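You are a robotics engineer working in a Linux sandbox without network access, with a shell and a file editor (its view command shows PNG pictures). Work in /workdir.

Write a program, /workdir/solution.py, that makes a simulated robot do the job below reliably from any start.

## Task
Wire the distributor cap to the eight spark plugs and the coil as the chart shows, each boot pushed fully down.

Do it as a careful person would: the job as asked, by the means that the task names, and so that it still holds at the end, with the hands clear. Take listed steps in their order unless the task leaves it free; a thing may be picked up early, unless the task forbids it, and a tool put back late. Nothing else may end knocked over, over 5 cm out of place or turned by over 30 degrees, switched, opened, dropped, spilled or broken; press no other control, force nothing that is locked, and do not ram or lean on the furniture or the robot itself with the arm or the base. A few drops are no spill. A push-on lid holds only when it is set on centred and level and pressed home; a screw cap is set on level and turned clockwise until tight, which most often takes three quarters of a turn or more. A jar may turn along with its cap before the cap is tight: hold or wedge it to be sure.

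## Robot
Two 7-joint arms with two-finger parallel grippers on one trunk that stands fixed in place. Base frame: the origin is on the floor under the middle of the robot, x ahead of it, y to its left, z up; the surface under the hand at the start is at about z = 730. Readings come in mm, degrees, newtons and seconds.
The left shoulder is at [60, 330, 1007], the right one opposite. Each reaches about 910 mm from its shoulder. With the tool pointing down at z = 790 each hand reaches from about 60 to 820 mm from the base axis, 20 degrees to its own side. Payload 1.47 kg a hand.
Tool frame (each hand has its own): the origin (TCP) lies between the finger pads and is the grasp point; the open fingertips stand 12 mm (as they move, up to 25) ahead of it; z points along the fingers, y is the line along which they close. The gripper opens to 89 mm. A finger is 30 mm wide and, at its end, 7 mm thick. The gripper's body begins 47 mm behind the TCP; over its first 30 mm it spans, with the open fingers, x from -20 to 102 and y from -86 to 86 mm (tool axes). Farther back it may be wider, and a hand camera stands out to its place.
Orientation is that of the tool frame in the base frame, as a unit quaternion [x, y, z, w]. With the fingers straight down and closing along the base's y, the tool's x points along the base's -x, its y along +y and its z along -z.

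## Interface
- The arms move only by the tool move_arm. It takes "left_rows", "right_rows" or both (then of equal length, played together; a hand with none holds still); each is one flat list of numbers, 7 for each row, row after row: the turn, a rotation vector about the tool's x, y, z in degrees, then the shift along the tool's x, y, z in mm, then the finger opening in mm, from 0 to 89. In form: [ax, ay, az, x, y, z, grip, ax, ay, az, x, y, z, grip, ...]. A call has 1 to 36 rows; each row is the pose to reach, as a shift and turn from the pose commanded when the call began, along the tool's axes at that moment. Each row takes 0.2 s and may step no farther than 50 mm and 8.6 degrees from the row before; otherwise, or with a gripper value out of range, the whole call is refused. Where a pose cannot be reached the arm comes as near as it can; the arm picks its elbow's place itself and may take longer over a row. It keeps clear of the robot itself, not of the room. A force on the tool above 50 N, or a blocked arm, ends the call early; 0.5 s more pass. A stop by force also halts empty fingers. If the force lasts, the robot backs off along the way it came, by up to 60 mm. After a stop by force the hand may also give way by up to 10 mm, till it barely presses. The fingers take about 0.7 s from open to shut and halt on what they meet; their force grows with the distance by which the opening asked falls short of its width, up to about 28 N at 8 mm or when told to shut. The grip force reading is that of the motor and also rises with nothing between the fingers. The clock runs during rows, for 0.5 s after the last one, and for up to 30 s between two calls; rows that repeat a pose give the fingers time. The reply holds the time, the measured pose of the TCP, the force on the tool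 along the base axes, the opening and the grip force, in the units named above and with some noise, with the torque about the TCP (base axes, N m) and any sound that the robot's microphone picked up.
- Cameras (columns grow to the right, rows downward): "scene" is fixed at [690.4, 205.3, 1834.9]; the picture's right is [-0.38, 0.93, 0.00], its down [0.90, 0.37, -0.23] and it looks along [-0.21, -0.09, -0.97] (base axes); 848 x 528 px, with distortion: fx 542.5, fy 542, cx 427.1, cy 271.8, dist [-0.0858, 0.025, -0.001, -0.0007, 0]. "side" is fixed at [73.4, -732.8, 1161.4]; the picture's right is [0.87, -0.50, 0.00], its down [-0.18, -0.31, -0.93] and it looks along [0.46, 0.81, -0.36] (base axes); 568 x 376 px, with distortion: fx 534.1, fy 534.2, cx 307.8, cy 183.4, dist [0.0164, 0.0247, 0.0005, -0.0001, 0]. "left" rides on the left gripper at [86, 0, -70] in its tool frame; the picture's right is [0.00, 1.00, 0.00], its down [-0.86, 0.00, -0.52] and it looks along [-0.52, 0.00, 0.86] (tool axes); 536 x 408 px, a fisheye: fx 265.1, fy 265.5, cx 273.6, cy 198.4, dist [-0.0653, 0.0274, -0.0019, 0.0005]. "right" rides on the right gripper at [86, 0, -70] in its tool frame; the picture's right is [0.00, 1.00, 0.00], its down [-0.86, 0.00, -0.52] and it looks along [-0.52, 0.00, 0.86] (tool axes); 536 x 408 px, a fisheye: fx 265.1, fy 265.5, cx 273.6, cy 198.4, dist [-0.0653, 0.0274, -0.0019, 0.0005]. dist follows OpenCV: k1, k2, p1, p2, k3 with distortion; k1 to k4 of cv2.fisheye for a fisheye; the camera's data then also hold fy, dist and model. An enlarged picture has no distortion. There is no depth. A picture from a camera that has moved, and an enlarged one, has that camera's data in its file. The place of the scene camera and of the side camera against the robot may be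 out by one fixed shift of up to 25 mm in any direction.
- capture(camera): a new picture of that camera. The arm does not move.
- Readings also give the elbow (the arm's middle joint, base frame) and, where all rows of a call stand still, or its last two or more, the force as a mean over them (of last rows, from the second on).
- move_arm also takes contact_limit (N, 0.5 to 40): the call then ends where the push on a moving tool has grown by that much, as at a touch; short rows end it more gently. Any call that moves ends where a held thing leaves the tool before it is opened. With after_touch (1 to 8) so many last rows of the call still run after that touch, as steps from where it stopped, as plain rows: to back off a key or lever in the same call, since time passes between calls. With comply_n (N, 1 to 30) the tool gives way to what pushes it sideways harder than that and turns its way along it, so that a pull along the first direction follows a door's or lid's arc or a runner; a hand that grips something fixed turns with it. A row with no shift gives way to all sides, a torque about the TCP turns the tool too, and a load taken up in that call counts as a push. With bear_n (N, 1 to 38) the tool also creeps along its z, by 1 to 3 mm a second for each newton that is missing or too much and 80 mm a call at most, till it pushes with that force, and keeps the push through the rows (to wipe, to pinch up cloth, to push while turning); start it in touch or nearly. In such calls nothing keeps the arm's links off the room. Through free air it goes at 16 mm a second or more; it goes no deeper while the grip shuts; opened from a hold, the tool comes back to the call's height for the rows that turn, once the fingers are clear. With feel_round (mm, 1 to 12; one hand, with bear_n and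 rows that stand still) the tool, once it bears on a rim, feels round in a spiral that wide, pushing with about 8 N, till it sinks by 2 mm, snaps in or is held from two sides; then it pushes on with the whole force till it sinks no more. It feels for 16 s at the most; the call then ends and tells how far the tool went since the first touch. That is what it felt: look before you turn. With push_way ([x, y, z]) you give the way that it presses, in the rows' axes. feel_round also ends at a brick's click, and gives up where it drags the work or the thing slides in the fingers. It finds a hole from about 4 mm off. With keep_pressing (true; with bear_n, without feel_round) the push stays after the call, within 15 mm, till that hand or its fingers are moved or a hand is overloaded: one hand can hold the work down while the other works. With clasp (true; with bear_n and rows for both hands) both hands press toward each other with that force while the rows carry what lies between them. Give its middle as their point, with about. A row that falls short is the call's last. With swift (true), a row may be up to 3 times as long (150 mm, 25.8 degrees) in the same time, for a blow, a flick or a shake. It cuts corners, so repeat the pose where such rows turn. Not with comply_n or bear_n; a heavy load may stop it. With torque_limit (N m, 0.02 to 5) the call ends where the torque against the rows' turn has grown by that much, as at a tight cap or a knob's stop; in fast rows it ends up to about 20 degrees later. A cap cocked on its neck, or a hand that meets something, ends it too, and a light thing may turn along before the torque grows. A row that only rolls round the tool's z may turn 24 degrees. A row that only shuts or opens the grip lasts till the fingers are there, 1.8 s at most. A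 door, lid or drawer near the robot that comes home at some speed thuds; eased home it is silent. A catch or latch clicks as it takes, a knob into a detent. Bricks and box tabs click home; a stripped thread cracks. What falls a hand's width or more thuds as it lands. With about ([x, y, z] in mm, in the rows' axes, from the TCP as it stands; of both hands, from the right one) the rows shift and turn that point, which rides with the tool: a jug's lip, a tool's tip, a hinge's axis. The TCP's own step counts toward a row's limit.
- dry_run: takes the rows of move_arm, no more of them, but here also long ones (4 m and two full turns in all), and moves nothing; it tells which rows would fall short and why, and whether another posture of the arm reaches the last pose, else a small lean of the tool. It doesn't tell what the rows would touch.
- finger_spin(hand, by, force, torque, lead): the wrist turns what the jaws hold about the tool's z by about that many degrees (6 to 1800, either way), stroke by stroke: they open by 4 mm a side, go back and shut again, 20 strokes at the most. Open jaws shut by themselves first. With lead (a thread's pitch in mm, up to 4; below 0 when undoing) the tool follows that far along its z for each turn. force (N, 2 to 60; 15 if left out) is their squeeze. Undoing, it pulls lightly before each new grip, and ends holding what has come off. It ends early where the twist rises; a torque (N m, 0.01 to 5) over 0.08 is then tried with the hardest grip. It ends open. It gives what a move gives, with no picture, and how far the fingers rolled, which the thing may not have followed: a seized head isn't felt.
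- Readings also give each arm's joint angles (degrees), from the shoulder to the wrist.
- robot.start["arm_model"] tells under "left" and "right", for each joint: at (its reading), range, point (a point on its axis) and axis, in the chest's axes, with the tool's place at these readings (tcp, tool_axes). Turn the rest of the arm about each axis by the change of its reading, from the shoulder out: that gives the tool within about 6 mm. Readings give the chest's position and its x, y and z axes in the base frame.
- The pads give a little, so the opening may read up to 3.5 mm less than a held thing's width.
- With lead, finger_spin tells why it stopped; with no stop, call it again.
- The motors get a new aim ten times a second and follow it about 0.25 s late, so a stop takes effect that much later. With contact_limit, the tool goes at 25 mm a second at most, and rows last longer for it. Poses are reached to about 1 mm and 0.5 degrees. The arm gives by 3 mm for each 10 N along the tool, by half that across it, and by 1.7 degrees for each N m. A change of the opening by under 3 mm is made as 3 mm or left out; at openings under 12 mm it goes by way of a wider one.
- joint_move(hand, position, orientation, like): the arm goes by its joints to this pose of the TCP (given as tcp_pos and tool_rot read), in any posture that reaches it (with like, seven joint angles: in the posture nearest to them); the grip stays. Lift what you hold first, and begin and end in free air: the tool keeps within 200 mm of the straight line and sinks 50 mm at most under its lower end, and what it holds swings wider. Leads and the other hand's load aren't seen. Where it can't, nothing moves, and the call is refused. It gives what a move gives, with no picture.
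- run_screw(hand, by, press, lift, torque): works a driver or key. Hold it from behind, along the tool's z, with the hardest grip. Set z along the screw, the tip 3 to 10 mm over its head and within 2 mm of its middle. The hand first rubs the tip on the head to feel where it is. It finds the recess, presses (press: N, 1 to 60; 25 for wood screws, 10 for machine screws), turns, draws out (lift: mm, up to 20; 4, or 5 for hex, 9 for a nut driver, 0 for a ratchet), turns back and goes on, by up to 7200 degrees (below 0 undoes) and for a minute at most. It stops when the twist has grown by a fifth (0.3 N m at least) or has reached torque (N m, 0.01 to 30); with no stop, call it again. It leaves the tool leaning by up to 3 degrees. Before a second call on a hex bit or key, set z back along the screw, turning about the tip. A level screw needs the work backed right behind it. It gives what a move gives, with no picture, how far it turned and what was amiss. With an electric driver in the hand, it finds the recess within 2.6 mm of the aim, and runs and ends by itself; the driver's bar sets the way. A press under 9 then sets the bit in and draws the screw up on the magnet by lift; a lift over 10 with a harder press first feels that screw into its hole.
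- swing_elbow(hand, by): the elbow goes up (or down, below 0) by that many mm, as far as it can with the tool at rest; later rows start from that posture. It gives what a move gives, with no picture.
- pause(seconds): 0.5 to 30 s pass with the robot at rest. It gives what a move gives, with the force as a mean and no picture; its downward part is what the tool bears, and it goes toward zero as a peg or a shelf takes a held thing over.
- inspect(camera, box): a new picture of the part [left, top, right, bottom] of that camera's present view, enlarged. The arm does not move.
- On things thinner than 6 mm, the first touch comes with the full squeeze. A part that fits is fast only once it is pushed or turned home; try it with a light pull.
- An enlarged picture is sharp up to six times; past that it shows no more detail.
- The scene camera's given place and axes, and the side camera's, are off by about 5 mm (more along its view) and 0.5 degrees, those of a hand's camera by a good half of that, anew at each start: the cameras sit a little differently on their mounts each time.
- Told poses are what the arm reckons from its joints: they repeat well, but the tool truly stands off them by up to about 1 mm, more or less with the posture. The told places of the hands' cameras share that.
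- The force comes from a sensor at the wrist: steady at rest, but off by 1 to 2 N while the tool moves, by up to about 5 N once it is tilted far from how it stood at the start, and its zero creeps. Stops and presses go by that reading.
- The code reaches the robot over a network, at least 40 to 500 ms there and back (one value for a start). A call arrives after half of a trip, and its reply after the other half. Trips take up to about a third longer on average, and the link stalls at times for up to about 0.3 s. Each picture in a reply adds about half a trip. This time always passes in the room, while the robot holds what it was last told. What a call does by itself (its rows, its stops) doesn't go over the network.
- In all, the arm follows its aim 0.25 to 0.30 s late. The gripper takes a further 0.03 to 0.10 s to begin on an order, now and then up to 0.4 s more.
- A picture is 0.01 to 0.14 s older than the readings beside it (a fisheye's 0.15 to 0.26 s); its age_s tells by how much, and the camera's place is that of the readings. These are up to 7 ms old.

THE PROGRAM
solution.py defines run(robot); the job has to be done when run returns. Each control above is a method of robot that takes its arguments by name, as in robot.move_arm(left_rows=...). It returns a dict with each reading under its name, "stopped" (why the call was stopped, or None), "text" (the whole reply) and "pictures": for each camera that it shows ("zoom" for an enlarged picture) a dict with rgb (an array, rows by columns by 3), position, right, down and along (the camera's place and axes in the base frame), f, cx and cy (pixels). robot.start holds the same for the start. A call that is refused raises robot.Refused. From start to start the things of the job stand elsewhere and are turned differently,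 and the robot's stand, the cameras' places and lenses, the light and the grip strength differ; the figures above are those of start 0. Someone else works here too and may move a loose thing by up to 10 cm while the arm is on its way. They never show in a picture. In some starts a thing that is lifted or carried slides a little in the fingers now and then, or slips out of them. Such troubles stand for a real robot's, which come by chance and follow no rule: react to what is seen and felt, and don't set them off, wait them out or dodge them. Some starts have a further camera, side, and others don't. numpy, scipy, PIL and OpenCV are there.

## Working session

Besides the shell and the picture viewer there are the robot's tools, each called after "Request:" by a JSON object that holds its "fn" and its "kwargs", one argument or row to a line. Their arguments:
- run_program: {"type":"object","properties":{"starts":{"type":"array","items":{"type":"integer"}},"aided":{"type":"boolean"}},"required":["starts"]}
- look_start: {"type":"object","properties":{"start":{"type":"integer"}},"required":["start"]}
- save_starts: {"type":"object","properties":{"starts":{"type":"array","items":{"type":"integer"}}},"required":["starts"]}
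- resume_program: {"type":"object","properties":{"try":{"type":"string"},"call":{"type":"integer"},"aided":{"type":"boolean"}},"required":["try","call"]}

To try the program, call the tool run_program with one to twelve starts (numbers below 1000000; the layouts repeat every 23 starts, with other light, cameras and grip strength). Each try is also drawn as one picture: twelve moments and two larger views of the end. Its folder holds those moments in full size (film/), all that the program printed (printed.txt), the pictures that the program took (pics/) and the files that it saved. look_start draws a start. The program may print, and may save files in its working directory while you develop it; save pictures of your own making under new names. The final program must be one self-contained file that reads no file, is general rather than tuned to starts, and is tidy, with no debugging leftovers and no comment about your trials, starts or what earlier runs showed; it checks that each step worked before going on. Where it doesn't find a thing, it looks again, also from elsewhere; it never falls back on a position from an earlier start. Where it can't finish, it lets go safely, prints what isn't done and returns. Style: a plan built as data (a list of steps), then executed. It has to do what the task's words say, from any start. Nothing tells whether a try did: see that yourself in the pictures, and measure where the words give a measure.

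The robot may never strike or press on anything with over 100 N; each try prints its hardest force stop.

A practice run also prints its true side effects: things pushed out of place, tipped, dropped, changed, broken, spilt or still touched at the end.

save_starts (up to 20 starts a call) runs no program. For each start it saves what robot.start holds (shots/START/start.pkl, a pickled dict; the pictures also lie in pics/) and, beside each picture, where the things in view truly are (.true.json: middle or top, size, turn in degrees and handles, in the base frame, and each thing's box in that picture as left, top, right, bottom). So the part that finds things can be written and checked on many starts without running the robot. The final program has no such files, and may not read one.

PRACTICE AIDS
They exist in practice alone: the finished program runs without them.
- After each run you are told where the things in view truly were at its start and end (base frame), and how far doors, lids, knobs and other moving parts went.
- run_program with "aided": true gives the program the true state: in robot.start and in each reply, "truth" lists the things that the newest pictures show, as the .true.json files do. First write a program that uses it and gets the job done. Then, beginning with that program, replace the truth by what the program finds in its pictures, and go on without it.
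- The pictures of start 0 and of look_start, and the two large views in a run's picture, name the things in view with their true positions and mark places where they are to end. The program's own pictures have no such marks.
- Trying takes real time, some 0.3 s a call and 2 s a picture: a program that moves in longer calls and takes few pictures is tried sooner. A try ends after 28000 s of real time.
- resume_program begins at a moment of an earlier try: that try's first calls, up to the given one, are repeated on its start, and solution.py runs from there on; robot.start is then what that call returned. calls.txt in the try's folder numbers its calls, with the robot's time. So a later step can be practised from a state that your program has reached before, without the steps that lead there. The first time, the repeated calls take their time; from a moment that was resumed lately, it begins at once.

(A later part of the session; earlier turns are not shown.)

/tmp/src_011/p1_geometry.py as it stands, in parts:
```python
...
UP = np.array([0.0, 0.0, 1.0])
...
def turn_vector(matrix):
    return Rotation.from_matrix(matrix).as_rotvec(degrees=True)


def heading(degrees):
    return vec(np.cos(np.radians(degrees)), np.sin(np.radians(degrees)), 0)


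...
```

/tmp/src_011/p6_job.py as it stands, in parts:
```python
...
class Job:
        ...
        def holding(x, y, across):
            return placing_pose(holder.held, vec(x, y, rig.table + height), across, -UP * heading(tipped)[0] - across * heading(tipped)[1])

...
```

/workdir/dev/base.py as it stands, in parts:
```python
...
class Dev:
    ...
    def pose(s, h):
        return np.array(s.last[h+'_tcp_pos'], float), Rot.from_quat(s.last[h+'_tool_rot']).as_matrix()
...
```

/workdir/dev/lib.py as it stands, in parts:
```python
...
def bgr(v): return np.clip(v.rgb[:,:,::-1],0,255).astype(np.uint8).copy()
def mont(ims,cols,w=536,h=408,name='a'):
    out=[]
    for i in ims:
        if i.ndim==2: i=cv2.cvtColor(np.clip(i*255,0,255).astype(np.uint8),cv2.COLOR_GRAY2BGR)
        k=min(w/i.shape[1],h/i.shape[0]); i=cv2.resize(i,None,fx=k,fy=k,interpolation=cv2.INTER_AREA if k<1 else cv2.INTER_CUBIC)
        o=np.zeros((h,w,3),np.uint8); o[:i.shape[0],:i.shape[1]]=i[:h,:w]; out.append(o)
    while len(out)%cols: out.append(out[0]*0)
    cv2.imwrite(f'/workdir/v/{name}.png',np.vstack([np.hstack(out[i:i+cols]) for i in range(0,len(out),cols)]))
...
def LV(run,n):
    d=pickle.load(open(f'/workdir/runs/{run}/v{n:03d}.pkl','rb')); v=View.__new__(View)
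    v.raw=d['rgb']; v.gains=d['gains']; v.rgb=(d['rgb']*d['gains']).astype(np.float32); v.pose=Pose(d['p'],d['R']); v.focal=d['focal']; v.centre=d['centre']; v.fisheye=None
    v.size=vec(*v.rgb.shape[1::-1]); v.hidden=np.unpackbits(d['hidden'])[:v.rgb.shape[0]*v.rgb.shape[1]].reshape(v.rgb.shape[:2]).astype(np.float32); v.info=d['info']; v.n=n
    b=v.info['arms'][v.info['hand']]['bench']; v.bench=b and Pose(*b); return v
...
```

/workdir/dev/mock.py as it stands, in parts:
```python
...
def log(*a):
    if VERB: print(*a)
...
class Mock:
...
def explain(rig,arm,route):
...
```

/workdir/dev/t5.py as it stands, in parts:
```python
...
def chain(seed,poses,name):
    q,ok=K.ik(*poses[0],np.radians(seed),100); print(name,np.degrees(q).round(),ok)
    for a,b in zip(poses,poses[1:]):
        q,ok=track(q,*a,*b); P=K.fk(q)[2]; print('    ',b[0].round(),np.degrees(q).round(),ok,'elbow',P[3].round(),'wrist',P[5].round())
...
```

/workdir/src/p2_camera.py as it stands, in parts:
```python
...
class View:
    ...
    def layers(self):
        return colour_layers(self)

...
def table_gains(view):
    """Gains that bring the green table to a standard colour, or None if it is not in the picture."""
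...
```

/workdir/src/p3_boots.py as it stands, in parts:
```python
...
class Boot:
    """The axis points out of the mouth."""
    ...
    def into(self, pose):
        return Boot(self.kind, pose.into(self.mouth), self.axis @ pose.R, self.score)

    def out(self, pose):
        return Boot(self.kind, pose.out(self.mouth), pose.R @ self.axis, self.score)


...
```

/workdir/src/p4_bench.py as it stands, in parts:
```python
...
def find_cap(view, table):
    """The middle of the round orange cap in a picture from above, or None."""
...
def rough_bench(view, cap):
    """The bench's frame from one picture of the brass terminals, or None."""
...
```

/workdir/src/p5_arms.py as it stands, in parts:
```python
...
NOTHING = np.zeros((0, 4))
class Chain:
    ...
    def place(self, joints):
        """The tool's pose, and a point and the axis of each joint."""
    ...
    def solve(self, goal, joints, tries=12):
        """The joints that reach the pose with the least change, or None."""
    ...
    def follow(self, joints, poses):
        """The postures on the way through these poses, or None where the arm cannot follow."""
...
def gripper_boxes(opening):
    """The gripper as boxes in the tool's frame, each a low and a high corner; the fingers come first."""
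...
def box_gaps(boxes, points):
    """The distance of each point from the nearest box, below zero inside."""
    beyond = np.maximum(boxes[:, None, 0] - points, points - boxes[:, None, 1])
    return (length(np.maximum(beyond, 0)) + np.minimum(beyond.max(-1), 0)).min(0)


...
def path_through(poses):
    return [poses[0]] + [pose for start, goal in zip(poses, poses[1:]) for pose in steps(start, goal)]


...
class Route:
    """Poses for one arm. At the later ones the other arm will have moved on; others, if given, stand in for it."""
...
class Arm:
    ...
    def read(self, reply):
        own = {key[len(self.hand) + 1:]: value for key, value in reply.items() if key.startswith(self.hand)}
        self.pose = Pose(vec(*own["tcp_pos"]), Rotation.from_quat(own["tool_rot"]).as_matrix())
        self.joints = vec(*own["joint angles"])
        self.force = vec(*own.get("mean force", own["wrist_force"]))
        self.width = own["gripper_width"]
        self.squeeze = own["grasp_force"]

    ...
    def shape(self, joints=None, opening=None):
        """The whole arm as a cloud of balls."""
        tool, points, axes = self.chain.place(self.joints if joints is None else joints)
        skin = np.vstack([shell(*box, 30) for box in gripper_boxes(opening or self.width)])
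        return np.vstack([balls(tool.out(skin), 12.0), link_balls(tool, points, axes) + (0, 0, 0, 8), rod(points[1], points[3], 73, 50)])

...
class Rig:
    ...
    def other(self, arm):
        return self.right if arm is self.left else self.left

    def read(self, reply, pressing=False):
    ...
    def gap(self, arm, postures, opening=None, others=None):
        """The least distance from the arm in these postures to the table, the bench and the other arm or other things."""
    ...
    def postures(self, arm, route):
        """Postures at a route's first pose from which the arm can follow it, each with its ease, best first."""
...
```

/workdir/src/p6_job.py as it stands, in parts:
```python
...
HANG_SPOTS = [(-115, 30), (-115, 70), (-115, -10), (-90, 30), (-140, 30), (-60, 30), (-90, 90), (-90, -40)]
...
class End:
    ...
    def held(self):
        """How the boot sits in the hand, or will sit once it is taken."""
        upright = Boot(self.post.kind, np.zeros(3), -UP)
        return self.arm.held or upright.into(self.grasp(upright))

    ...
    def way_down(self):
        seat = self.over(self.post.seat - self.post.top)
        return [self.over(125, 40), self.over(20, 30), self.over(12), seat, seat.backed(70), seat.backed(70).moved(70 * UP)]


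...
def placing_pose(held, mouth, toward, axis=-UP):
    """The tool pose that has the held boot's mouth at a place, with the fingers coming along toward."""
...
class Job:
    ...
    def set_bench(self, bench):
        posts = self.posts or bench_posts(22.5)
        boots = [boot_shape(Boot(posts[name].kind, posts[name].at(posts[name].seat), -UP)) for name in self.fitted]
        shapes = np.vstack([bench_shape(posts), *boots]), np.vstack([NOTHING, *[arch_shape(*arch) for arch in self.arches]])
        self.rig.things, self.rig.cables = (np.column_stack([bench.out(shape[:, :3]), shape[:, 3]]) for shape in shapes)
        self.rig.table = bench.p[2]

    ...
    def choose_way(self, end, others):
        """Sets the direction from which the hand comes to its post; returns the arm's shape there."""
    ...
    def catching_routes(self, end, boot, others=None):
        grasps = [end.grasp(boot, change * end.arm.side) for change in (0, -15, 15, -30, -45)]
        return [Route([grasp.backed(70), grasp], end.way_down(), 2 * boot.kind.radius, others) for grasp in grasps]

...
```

View /workdir/v/a.png

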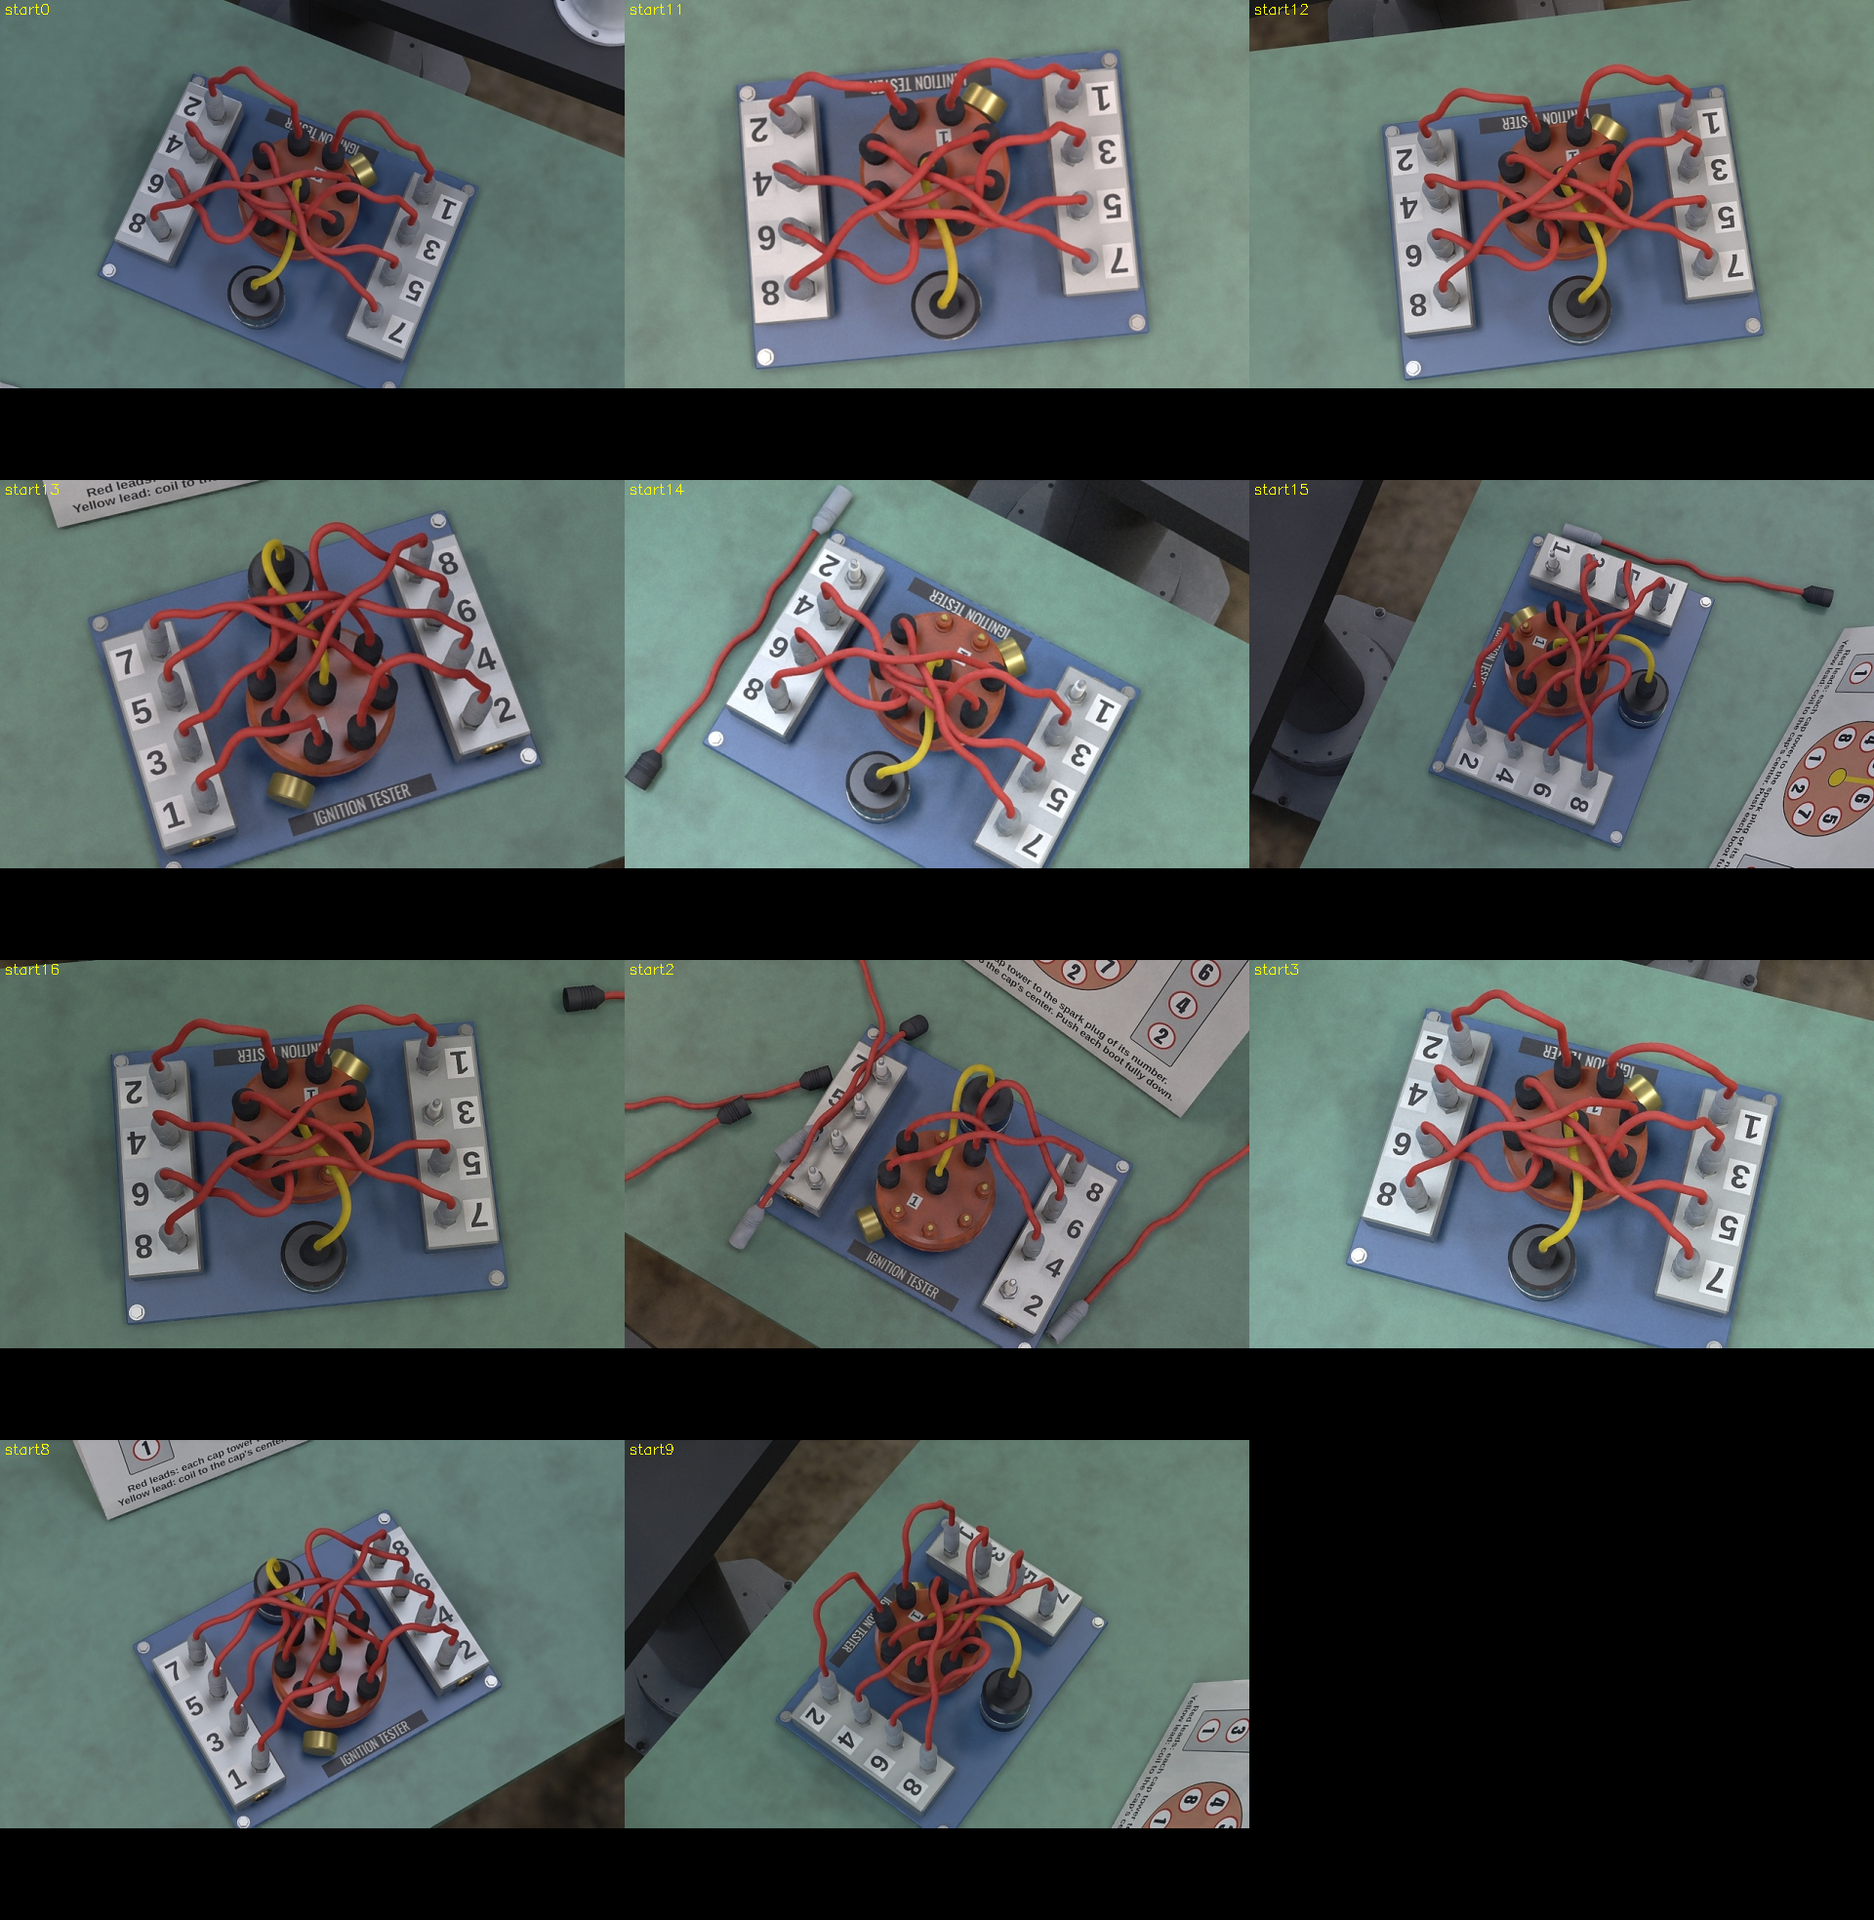

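```bash
cd /workdir && cut -c1-200 runs/013_start1/log.txt | head -32; echo; grep -n "TROUBLE" runs/013_start2/log.txt | head -3; n=$(grep -n "TROUBLE" runs/013_start2/log.txt | head -1 | cut -d: -f1); sed -n "$((n-32)),$((n+6))p" runs/013_start2/log.txt | cut -c1-200
```

```text
   0.0 r    0 c   0 > park
   7.4 r    5 c   1   move_arm l p[ 400  430 1080] q[ -4 -24 -10 122  -4  83 -13] F[0 0 0] w88.9 n33 
  11.2 r    9 c   2   joint_move r p[ 401 -430 1080] q[ 10 -26 -20 122  -9  83  -8] F[0 0 0] w88.9 n0 
  11.2 r    9 c   2 > find_bench
  14.9 r   12 c   3   move_arm l p[ 418   30 1072] q[  5 -19  36 121  -4  58  44] F[0 0 0] w88.9 n14 
  14.9 r   14 c   4 look 1 view left
  14.9 r   14 c   4 > park left
  19.1 r   17 c   5   move_arm l p[ 399  430 1081] q[ -3 -25 -10 122  -4  82 -12] F[ 0 -1  0] w88.9 n14 
  21.6 r   19 c   6   move_arm l p[ 416  199 1073] q[  5 -37  16 138   2  57  18] F[0 0 0] w88.9 n8 
  21.6 r   21 c   7 look 2 view left
  21.6 r   21 c   7 > park left
  24.6 r   23 c   8   move_arm l p[ 401  430 1080] q[ -3 -24 -11 122  -4  82 -12] F[0 0 0] w88.9 n8 
  27.5 r   26 c   9   move_arm r p[ 417 -140 1073] q[ 17 -30  14 134  -5  57  32] F[0 0 0] w88.9 n10 
  27.5 r   28 c  10 look 3 view right
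  27.5 r   28 c  10 > park right
  30.9 r   30 c  11   move_arm r p[ 399 -430 1078] q[  9 -26 -20 122  -8  83  -8] F[0 0 0] w88.9 n10 
  30.9 r   30 c  11 > calibrate left
  39.7 r   41 c  12   move_arm l p[ 131 -226 1074] q[ -7 -42  79 111  25  49  72] F[0 0 0] w88.9 n25 
  39.7 r   41 c  12 TROUBLE in calibrate the left arm did not arrive: out of reach
  39.7 r   41 c  12 Traceback (most recent call last):
  File "solution.py", line 1483, in run
    try: _run(Proxy(robot))
         ~~~~^^^^^^^^^^^^^^
  File "solution.py", line 1381, in run
    action(job, *arguments)
    ~~~~~~^^^^^^^^^^^^^^^^^
  File "solution.py", line 1468, in g
    try: return f(self,*a,**k)
                ~^^^^^^^^^^^^^
  File "solution.py", line 1035, in calibrate
    gains = table_gains(rig.view(arm, target, attitude(180, -22), 340, 260, 1.3))
                        ~~~~~~~~^^^^^^^^^^^^^^^^^^^^^^^^^^^^^^^^^^^^^^^^^^^^^^^^

252: 264.4 r  492 c 147 TROUBLE in hang the left arm finds no free way
253: 264.4 r  492 c 147 TROUBLE in catch the left arm finds no free way
262: 266.8 r  500 c 148 TROUBLE in hang the left arm finds no free way
 236.5 r  445 c 133   fit [40, 41] grey mid [-153.2  353.9    9.2] ax [-1.    0.01 -0.03] s 0.61 moved [0.3 1.2 0. ] 1.2
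 236.5 r  445 c 133   fit [40, 41] grey mid [-118.9  182.1   20.3] ax [-0.78  0.36 -0.51] s 0.66 moved [ 0.4  0.2 -2.4] 2.2
 236.5 r  445 c 133   fit [40, 41] grey mid [-117.7  178.7   18.9] ax [-0.74  0.12 -0.66] s 0.31 moved [-5.8 11.   4.7] 15.1
 236.5 r  445 c 133   fit [40, 41] grey mid [-27.1 156.8  54.3] ax [0.95 0.1  0.29] s 0.29 moved [2.  5.8 6.5] 15.1
 236.5 r  445 c 133   fit [40, 41] grey mid [-29.2 159.3  66. ] ax [-0.88  0.45  0.16] s 0.14 moved [-0.1 -3.3 -0.5] 6.3
 236.5 r  445 c 133   fit [40, 41] grey mid [-47.1 158.1  36.7] ax [-0.21 -0.14 -0.97] s 0.31 moved [-2.   2.1  3.1] 10.5
 236.5 r  446 c 133 > look_closely left red
 241.2 r  449 c 134   move_arm l p[302 400 854] q[  8 -19 -36 153   5  63 -26] F[0 0 1] w88.7 n8 
 241.2 r  451 c 135 look 42 view left
 244.4 r  453 c 136   move_arm l p[311 307 852] q[ 14 -15   3 152 -15  65  35] F[0 1 0] w88.7 n8 
 244.4 r  454 c 137 look 43 view left
 244.4 r  454 c 137   found grey mid [-158.   350.9    8.8] ax [-1.    0.02  0.  ] s 0.83
 244.4 r  454 c 137   fit [42, 43] grey mid [-154.5  353.2    8.9] ax [-1.    0.01 -0.  ] s 0.79 moved [ 3.2  2.4 -0.1] 0.7
 244.4 r  454 c 137 > take
 247.2 r  457 c 138   move_arm l p[308 353 856] q[  8 -22 -14 156  -6  61   5] F[0 0 0] w88.7 n5 
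 248.6 r  458 c 139   move_arm l p[293 352 798] q[  8 -16 -15 163  -5  47   4] F[0 1 0] w35.3 n2 
 248.6 r  459 c 140 look 44 take left
 248.6 r  459 c 140   fit [44] grey mid [-154.8  353.2    8.6] ax [-1.    0.02  0.01] s 0.73 moved [-0.5  0.  -0.1] 1.1
 251.0 r  461 c 141   move_arm l p[283 350 758] q[  9  -8 -15 166  -4  37   3] F[0 0 0] w35.3 n4 
 252.5 r  462 c 142   move_arm l p[283 350 758] q[  9  -8 -15 166  -4  37   3] F[0 0 1] w13.3 n1 
 252.5 r  464 c 143 look 45 measure_held left
 254.9 r  469 c 144   move_arm l p[307 353 856] q[ 10 -23 -16 156  -6  61   6] F[0 0 0] w13.3 n4 
 254.9 r  469 c 144 > catch plug 3 tower 3
 256.5 r  472 c 145   move_arm r p[ 399 -430 1080] q[-19 -24   2 122   1  82 -17] F[0 0 0] w88.3 n1 
 256.5 r  472 c 145 > park right
 257.6 r  473 c 146   move_arm r p[ 400 -430 1080] q[-19 -24   2 122   1  82 -18] F[0 0 0] w88.3 n1 
 257.6 r  473 c 146 > choose_way tower 3
 257.6 r  474 c 146    way tower 3 -20 [20, 20, 21, 22, 17, 14]
 257.6 r  474 c 146 > choose_way plug 3
 257.6 r  476 c 146    way plug 3 0 [7, 9, 10, 13, 17, 14, 6, 1]
 257.6 r  476 c 146 > hang plug 3 tower 3
 264.4 r  491 c 147   move_arm l p[ 314  345 1188] q[ 42 -56 -37 118   2  97 -69] F[ 0 -1  0] w13.3 n19 
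 264.4 r  492 c 147 TROUBLE in hang the left arm finds no free way
 264.4 r  492 c 147 TROUBLE in catch the left arm finds no free way
 264.4 r  492 c 147 > catch plug 3 tower 3
 266.8 r  497 c 148   move_arm r p[ 400 -430 1080] q[-19 -24   2 122   1  82 -18] F[0 0 0] w88.7 n1 
 266.8 r  497 c 148 > park right
 266.8 r  497 c 148 > choose_way tower 3
 266.8 r  498 c 148    way tower 3 -20 [20, 20, 21, 22, 17, 14]
```

```bash
cd /workdir && cat > dev/u5.py <<'EOF'
exec(open('/workdir/dev/lib.py').read())
ims=[]
for n in (1,2,3):
    v=LV('013_start1',n); ims+=[bgr(v),v.layers['red']]; print(find_cap(v,730),v.info['target'])
mont(ims,2,520,520)
EOF
python3 dev/u5.py; sed -n 262,285p runs/013_start2/log.txt | cut -c1-200
```

```text
None [470.  30. 730.]
None [470. 200. 730.]
[ 200. -358.  730.] [ 470. -140.  730.]
 266.8 r  500 c 148 TROUBLE in hang the left arm finds no free way
 266.8 r  500 c 148 TROUBLE in catch the left arm finds no free way
 266.8 r  500 c 148 > catch plug 3 tower 3
 271.2 r  508 c 149   move_arm r p[ 400 -430 1080] q[-19 -24   2 122   1  82 -18] F[0 0 0] w88.7 n1 
 271.2 r  508 c 149 > park right
 271.2 r  508 c 149 > choose_way tower 3
 271.2 r  509 c 149    way tower 3 -20 [20, 20, 21, 22, 17, 14]
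 271.2 r  509 c 149 > choose_way plug 3
 271.2 r  510 c 149    way plug 3 0 [7, 9, 10, 13, 17, 14, 6, 1]
 271.2 r  510 c 149 > hang plug 3 tower 3
 271.2 r  511 c 149 TROUBLE in hang the left arm finds no free way
 271.2 r  511 c 149 TROUBLE in catch the left arm finds no free way
 271.2 r  511 c 149 > catch plug 3 tower 3
 275.3 r  516 c 150   move_arm r p[ 400 -430 1080] q[-19 -24   2 122   1  82 -18] F[0 0 0] w88.7 n1 
 275.3 r  516 c 150 > park right
 275.3 r  516 c 150 > choose_way tower 3
 275.3 r  517 c 150    way tower 3 -20 [20, 20, 21, 22, 17, 14]
 275.3 r  517 c 150 > choose_way plug 3
 275.3 r  518 c 150    way plug 3 0 [7, 9, 10, 13, 17, 14, 6, 1]
 275.3 r  518 c 150 > hang plug 3 tower 3
 275.3 r  519 c 150 TROUBLE in hang the left arm finds no free way
 275.3 r  519 c 150 TROUBLE in catch the left arm finds no free way
 275.3 r  519 c 150 > catch plug 3 tower 3
 279.5 r  525 c 151   move_arm r p[ 400 -430 1080] q[-19 -24   2 122   1  82 -18] F[0 0 0] w88.7 n1 
```

View /workdir/v/a.png

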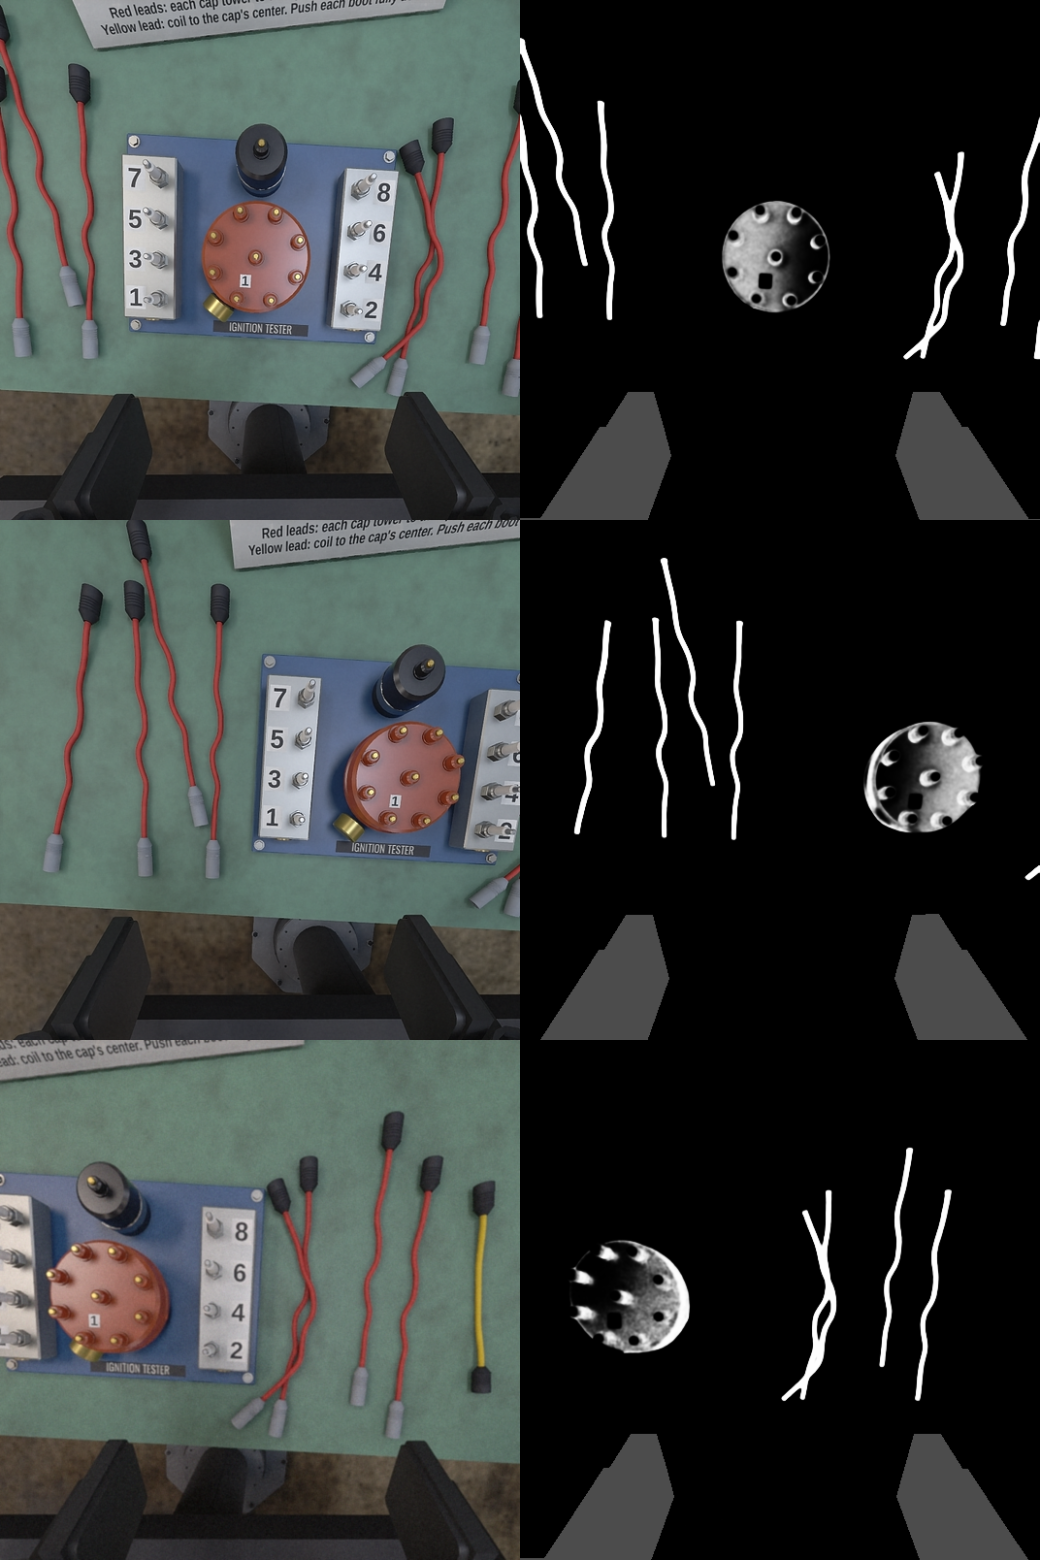

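```bash
cd /workdir && cat > dev/u6.py <<'EOF'
exec(open('/workdir/dev/lib.py').read())
for run in sorted(glob.glob('/workdir/runs/01[23]_*')):
  run=os.path.basename(run); out=[]
  for l in open(f'/workdir/runs/{run}/log.txt'):
    if '> calibrate' in l: break
    if ' look ' in l:
        v=LV(run,int(l.split(' look ')[1].split()[0])); v.rgb*=table_gains(v); t=time.time(); b=rough_bench(v,v.info['target']); out.append(b and (b.p[:2].round(),round(turn_vector(b.R)[2])))
  print(run,out,'%.1f'%(time.time()-t))
EOF
python3 dev/u6.py | sed 's/array//g'
cat > dev/ck.py <<'EOF'
"""load a checkpoint into the kinematic mock"""
src=open('/workdir/dev/mock.py').read().split("if __name__")[0]; exec(src)
import io
def load(run,name):
    k=int(run.split('start')[1]); R=Mock(k,None); R.ming=99; R.step=None
    class U(pickle.Unpickler):
        def persistent_load(s,n): return R if n=='robot' else globals()[n]
    job,nm,args,*_=U(open(f'/workdir/runs/{run}/{name}.pkl','rb')).load(); R.job=job; job.set_bench(job.rig.right.bench)
    for a in job.rig.arms: R.ch[a.hand]=a.chain; R.q[a.hand]=a.joints; R.w[a.hand]=a.width
    return R,job,args
EOF
cat > dev/u7.py <<'EOF'
exec(open('/workdir/dev/ck.py').read())
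R,job,(lead,holding,end)=load(sys.argv[1],sys.argv[2]); rig=job.rig; arm=holding.arm
print(arm.bench.p,turn_vector(arm.bench.R),arm.held,arm.pose.p,arm.joints,rig.other(arm).joints)
job.choose_way(lead.outer, job.choose_way(lead.inner, NOTHING))
inward = -arm.side * arm.bench.R[:, 1]; axis = -UP * heading(40)[0] - inward * heading(40)[1]; sag = 97 * inward - (lead.length - 70) * UP
for x,y in HANG_SPOTS:
    y=y - 0.6 * arm.side * arm.bench.out((x, 0, 0))[1]
    neck = arm.bench.out((x, arm.side * y, 260)); pose = placing_pose(arm.held, neck - sag + arm.held.kind.length * axis, arm.bench.R @ heading(holding.bearing), axis); boot=Boot(end.post.kind, neck - end.post.kind.length * UP, -UP)
    route = Route([pose], holding.way_down(), 2 * holding.post.kind.radius, NOTHING); P=rig.postures(arm,route)
    print(x,y,pose.p,[(round(e),q.round()) for e,q in P], P and [len(rig.postures(end.arm,c)) for c in job.catching_routes(end,boot,arm.shape(P[0][1]))])
explain(rig,arm,route)
EOF
ls runs/013_start2/ck014*; python3 dev/u7.py 013_start2 ck0147_catch | sed 's/array//g'
```

```text
012_start0 [(([422.,  98.]), 0)] 0.1
012_start1 [(([505.,  38.]), -4), (([506.,  40.]), -2), (([507.,  38.]), -4), (([507.,  37.]), -2)] 0.1
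012_start19 [(([528.,  40.]), 14), (([528.,  39.]), 14)] 0.1
012_start3 [(([506., -57.]), -14), None] 0.1
012_start4 [(([479.,  23.]), 8), (([480.,  23.]), 8)] 0.1
012_start5 [(([484., 171.]), 4), (([484., 169.]), 4), None, (([480., 170.]), 4)] 0.1
012_start6 [(([474.,  49.]), 4), (([474.,  50.]), 4), (([476.,  45.]), 4), (([475.,  48.]), 4), (([472.,  48.]), 4)] 0.1
012_start7 [(([464., 105.]), 8)] 0.1
013_start0 [(([421.,  99.]), 0)] 0.1
013_start1 [(([506.,  38.]), -2), (([506.,  40.]), -2), (([507.,  38.]), -4)] 0.1
013_start11 [(([475.,  83.]), -2)] 0.1
013_start12 [(([453.,  62.]), -6)] 0.1
013_start13 [(([538.,  87.]), -14)] 0.1
013_start14 [(([462., -20.]), 4), (([462., -17.]), 4)] 0.1
013_start15 [(([490.,  -5.]), -4), (([490.,  -4.]), -4)] 0.1
013_start16 [(([518.,  13.]), -8), (([516.,  11.]), -8), (([511.,  12.]), -8), (([516.,  14.]), -10)] 0.1
013_start2 [(([467.,  17.]), 6), (([464.,  15.]), 6)] 0.1
013_start3 [(([506., -58.]), -14), None] 0.1
013_start8 [(([552., -41.]), -10), None] 0.2
013_start9 [(([497.,  -0.]), -6), (([497.,   2.]), -6)] 0.1
runs/013_start2/ck0144_catch.pkl
runs/013_start2/ck0147_catch.pkl
runs/013_start2/ck0148_catch.pkl
runs/013_start2/ck0149_catch.pkl
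[466.5   15.81 729.57] [0.   0.   6.29] Boot(kind=Kind(colour='grey', radius=9.5, barrel=42.0, length=52.0), mouth=([-28.22,  -0.16,  28.05]), axis=([-0.96,  0.  ,  0.26]), score=0.0) [ 313.7  344.8 1188.5] [ 41.6 -55.8 -37.4 118.5   2.3  97.1 -68.6] [-18.9 -24.2   2.  121.9   0.8  82.1 -17.5]
-115 28.07661108407894 [ 335.38  153.59 1188.87] [] []
-115 68.07661108407895 [ 331.    193.35 1188.87] [] []
-115 -11.923388915921059 [ 339.76  113.83 1188.87] [] []
-90 26.43242218010377 [ 360.41  154.69 1188.87] [] []
-140 29.72079998805411 [ 310.35  152.48 1188.87] [] []
-60 24.459395495333567 [ 390.44  156.02 1188.87] [] []
-90 86.43242218010377 [ 353.83  214.33 1188.87] [] []
-90 -43.56757781989623 [ 368.08   85.12 1188.87] [] []
   EXPLAIN left from [ 314.  345. 1188.] [ 42. -56. -37. 118.   2.  97. -69.] to [(([ 368.,   85., 1189.]), ([ 0.06, -0.57, -0.82]), ([ 0.09, -0.82,  0.57]))] 1 6 other [ 400. -430. 1080.] []
       [ 26. -30.  -3. 119.  29.  75. -64.] [  36.   11.  -56.  141.   77.   91. -151.] margin 14 ease -2.5 gap -1.5 alone -1.5 swing 60
       [ 28. -30.  -4. 119.  29.  74. -64.] [  41.   13.  -60.  141.   77.   93. -151.] margin 13 ease -2.5 gap -1.5 alone -1.5 swing 60
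       [ 44. -32. -15. 120.  21.  71. -57.] [  85.  -29. -100.  144.   55.   59. -139.] margin 26 ease -2.5 gap -1.5 alone -1.5 swing 60
       [ -6. -32.  17. 117.  43.  84. -75.] [  -7.    7.  -11.  142.   73.   84. -149.] margin 14 ease -2.5 gap -1.5 alone -1.5 swing 60
```

```bash
cd /workdir && cat >> dev/ck.py <<'EOF'
def worst(rig,arm,route,q=None):
    poses=path_through(list(route.poses)+list(route.later))
    q=q if q is not None else arm.chain.solve(poses[0],arm.joints,60); P=arm.chain.follow(q,poses); boxes=gripper_boxes(route.opening or arm.width)
    for i,j in enumerate(P):
        g=rig.gap(arm,[j],route.opening,NOTHING)
        if g<3:
            tool,pts,ax=arm.chain.place(j); T=np.vstack([rig.things,rig.stands]); d=box_gaps(boxes,tool.into(T[:,:3]))-T[:,3]; k=d.argmin()
            print('  ',i,len(P),'gap %.1f'%g,'tool',arm.bench.into(tool.p),'ball',arm.bench.into(T[k,:3]),T[k,3],'in tool',tool.into(T[k,:3]),'%.1f'%d[k])
EOF
echo "worst(rig,arm,route)" >> dev/u7.py;  python3 dev/u7.py 013_start2 ck0147_catch | sed 's/array//g' | tail -5; grep -n TROUBLE runs/013_start16/log.txt | head -3; ls runs/013_start16/ck01[0-9]*
```

```text
       [ 26. -30.  -3. 119.  29.  75. -64.] [  36.   11.  -56.  141.   77.   91. -151.] margin 14 ease -2.5 gap -1.5 alone -1.5 swing 60
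       [ 28. -30.  -4. 119.  29.  74. -64.] [  41.   13.  -60.  141.   77.   93. -151.] margin 13 ease -2.5 gap -1.5 alone -1.5 swing 60
       [ 44. -32. -15. 120.  21.  71. -57.] [  85.  -29. -100.  144.   55.   59. -139.] margin 26 ease -2.5 gap -1.5 alone -1.5 swing 60
       [ -6. -32.  17. 117.  43.  84. -75.] [  -7.    7.  -11.  142.   73.   84. -149.] margin 14 ease -2.5 gap -1.5 alone -1.5 swing 60
   13 18 gap -1.5 tool [ -5.23 134.66  96.6 ] ball [ -9.19 114.52  77.73] 7.0 in tool [-12.9    3.99  24.38] -1.5
255: 222.7 r  439 c 152 TROUBLE in hang the left arm finds no free way
256: 222.7 r  439 c 152 TROUBLE in catch the left arm finds no free way
265: 224.8 r  447 c 153 TROUBLE in hang the left arm finds no free way
runs/013_start16/ck0102_fit.pkl
runs/013_start16/ck0102_fit_outer.pkl
runs/013_start16/ck0133_pick.pkl
runs/013_start16/ck0133_wire.pkl
runs/013_start16/ck0150_catch.pkl
runs/013_start16/ck0152_catch.pkl
runs/013_start16/ck0153_catch.pkl
runs/013_start16/ck0154_catch.pkl
runs/013_start16/ck0155_catch.pkl
runs/013_start16/ck0156_catch.pkl
runs/013_start16/ck0159_pick.pkl
runs/013_start16/ck0159_wire.pkl
runs/013_start16/ck0176_catch.pkl
runs/013_start16/ck0193_fit_inner.pkl
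runs/013_start16/ck0195_fit.pkl
```

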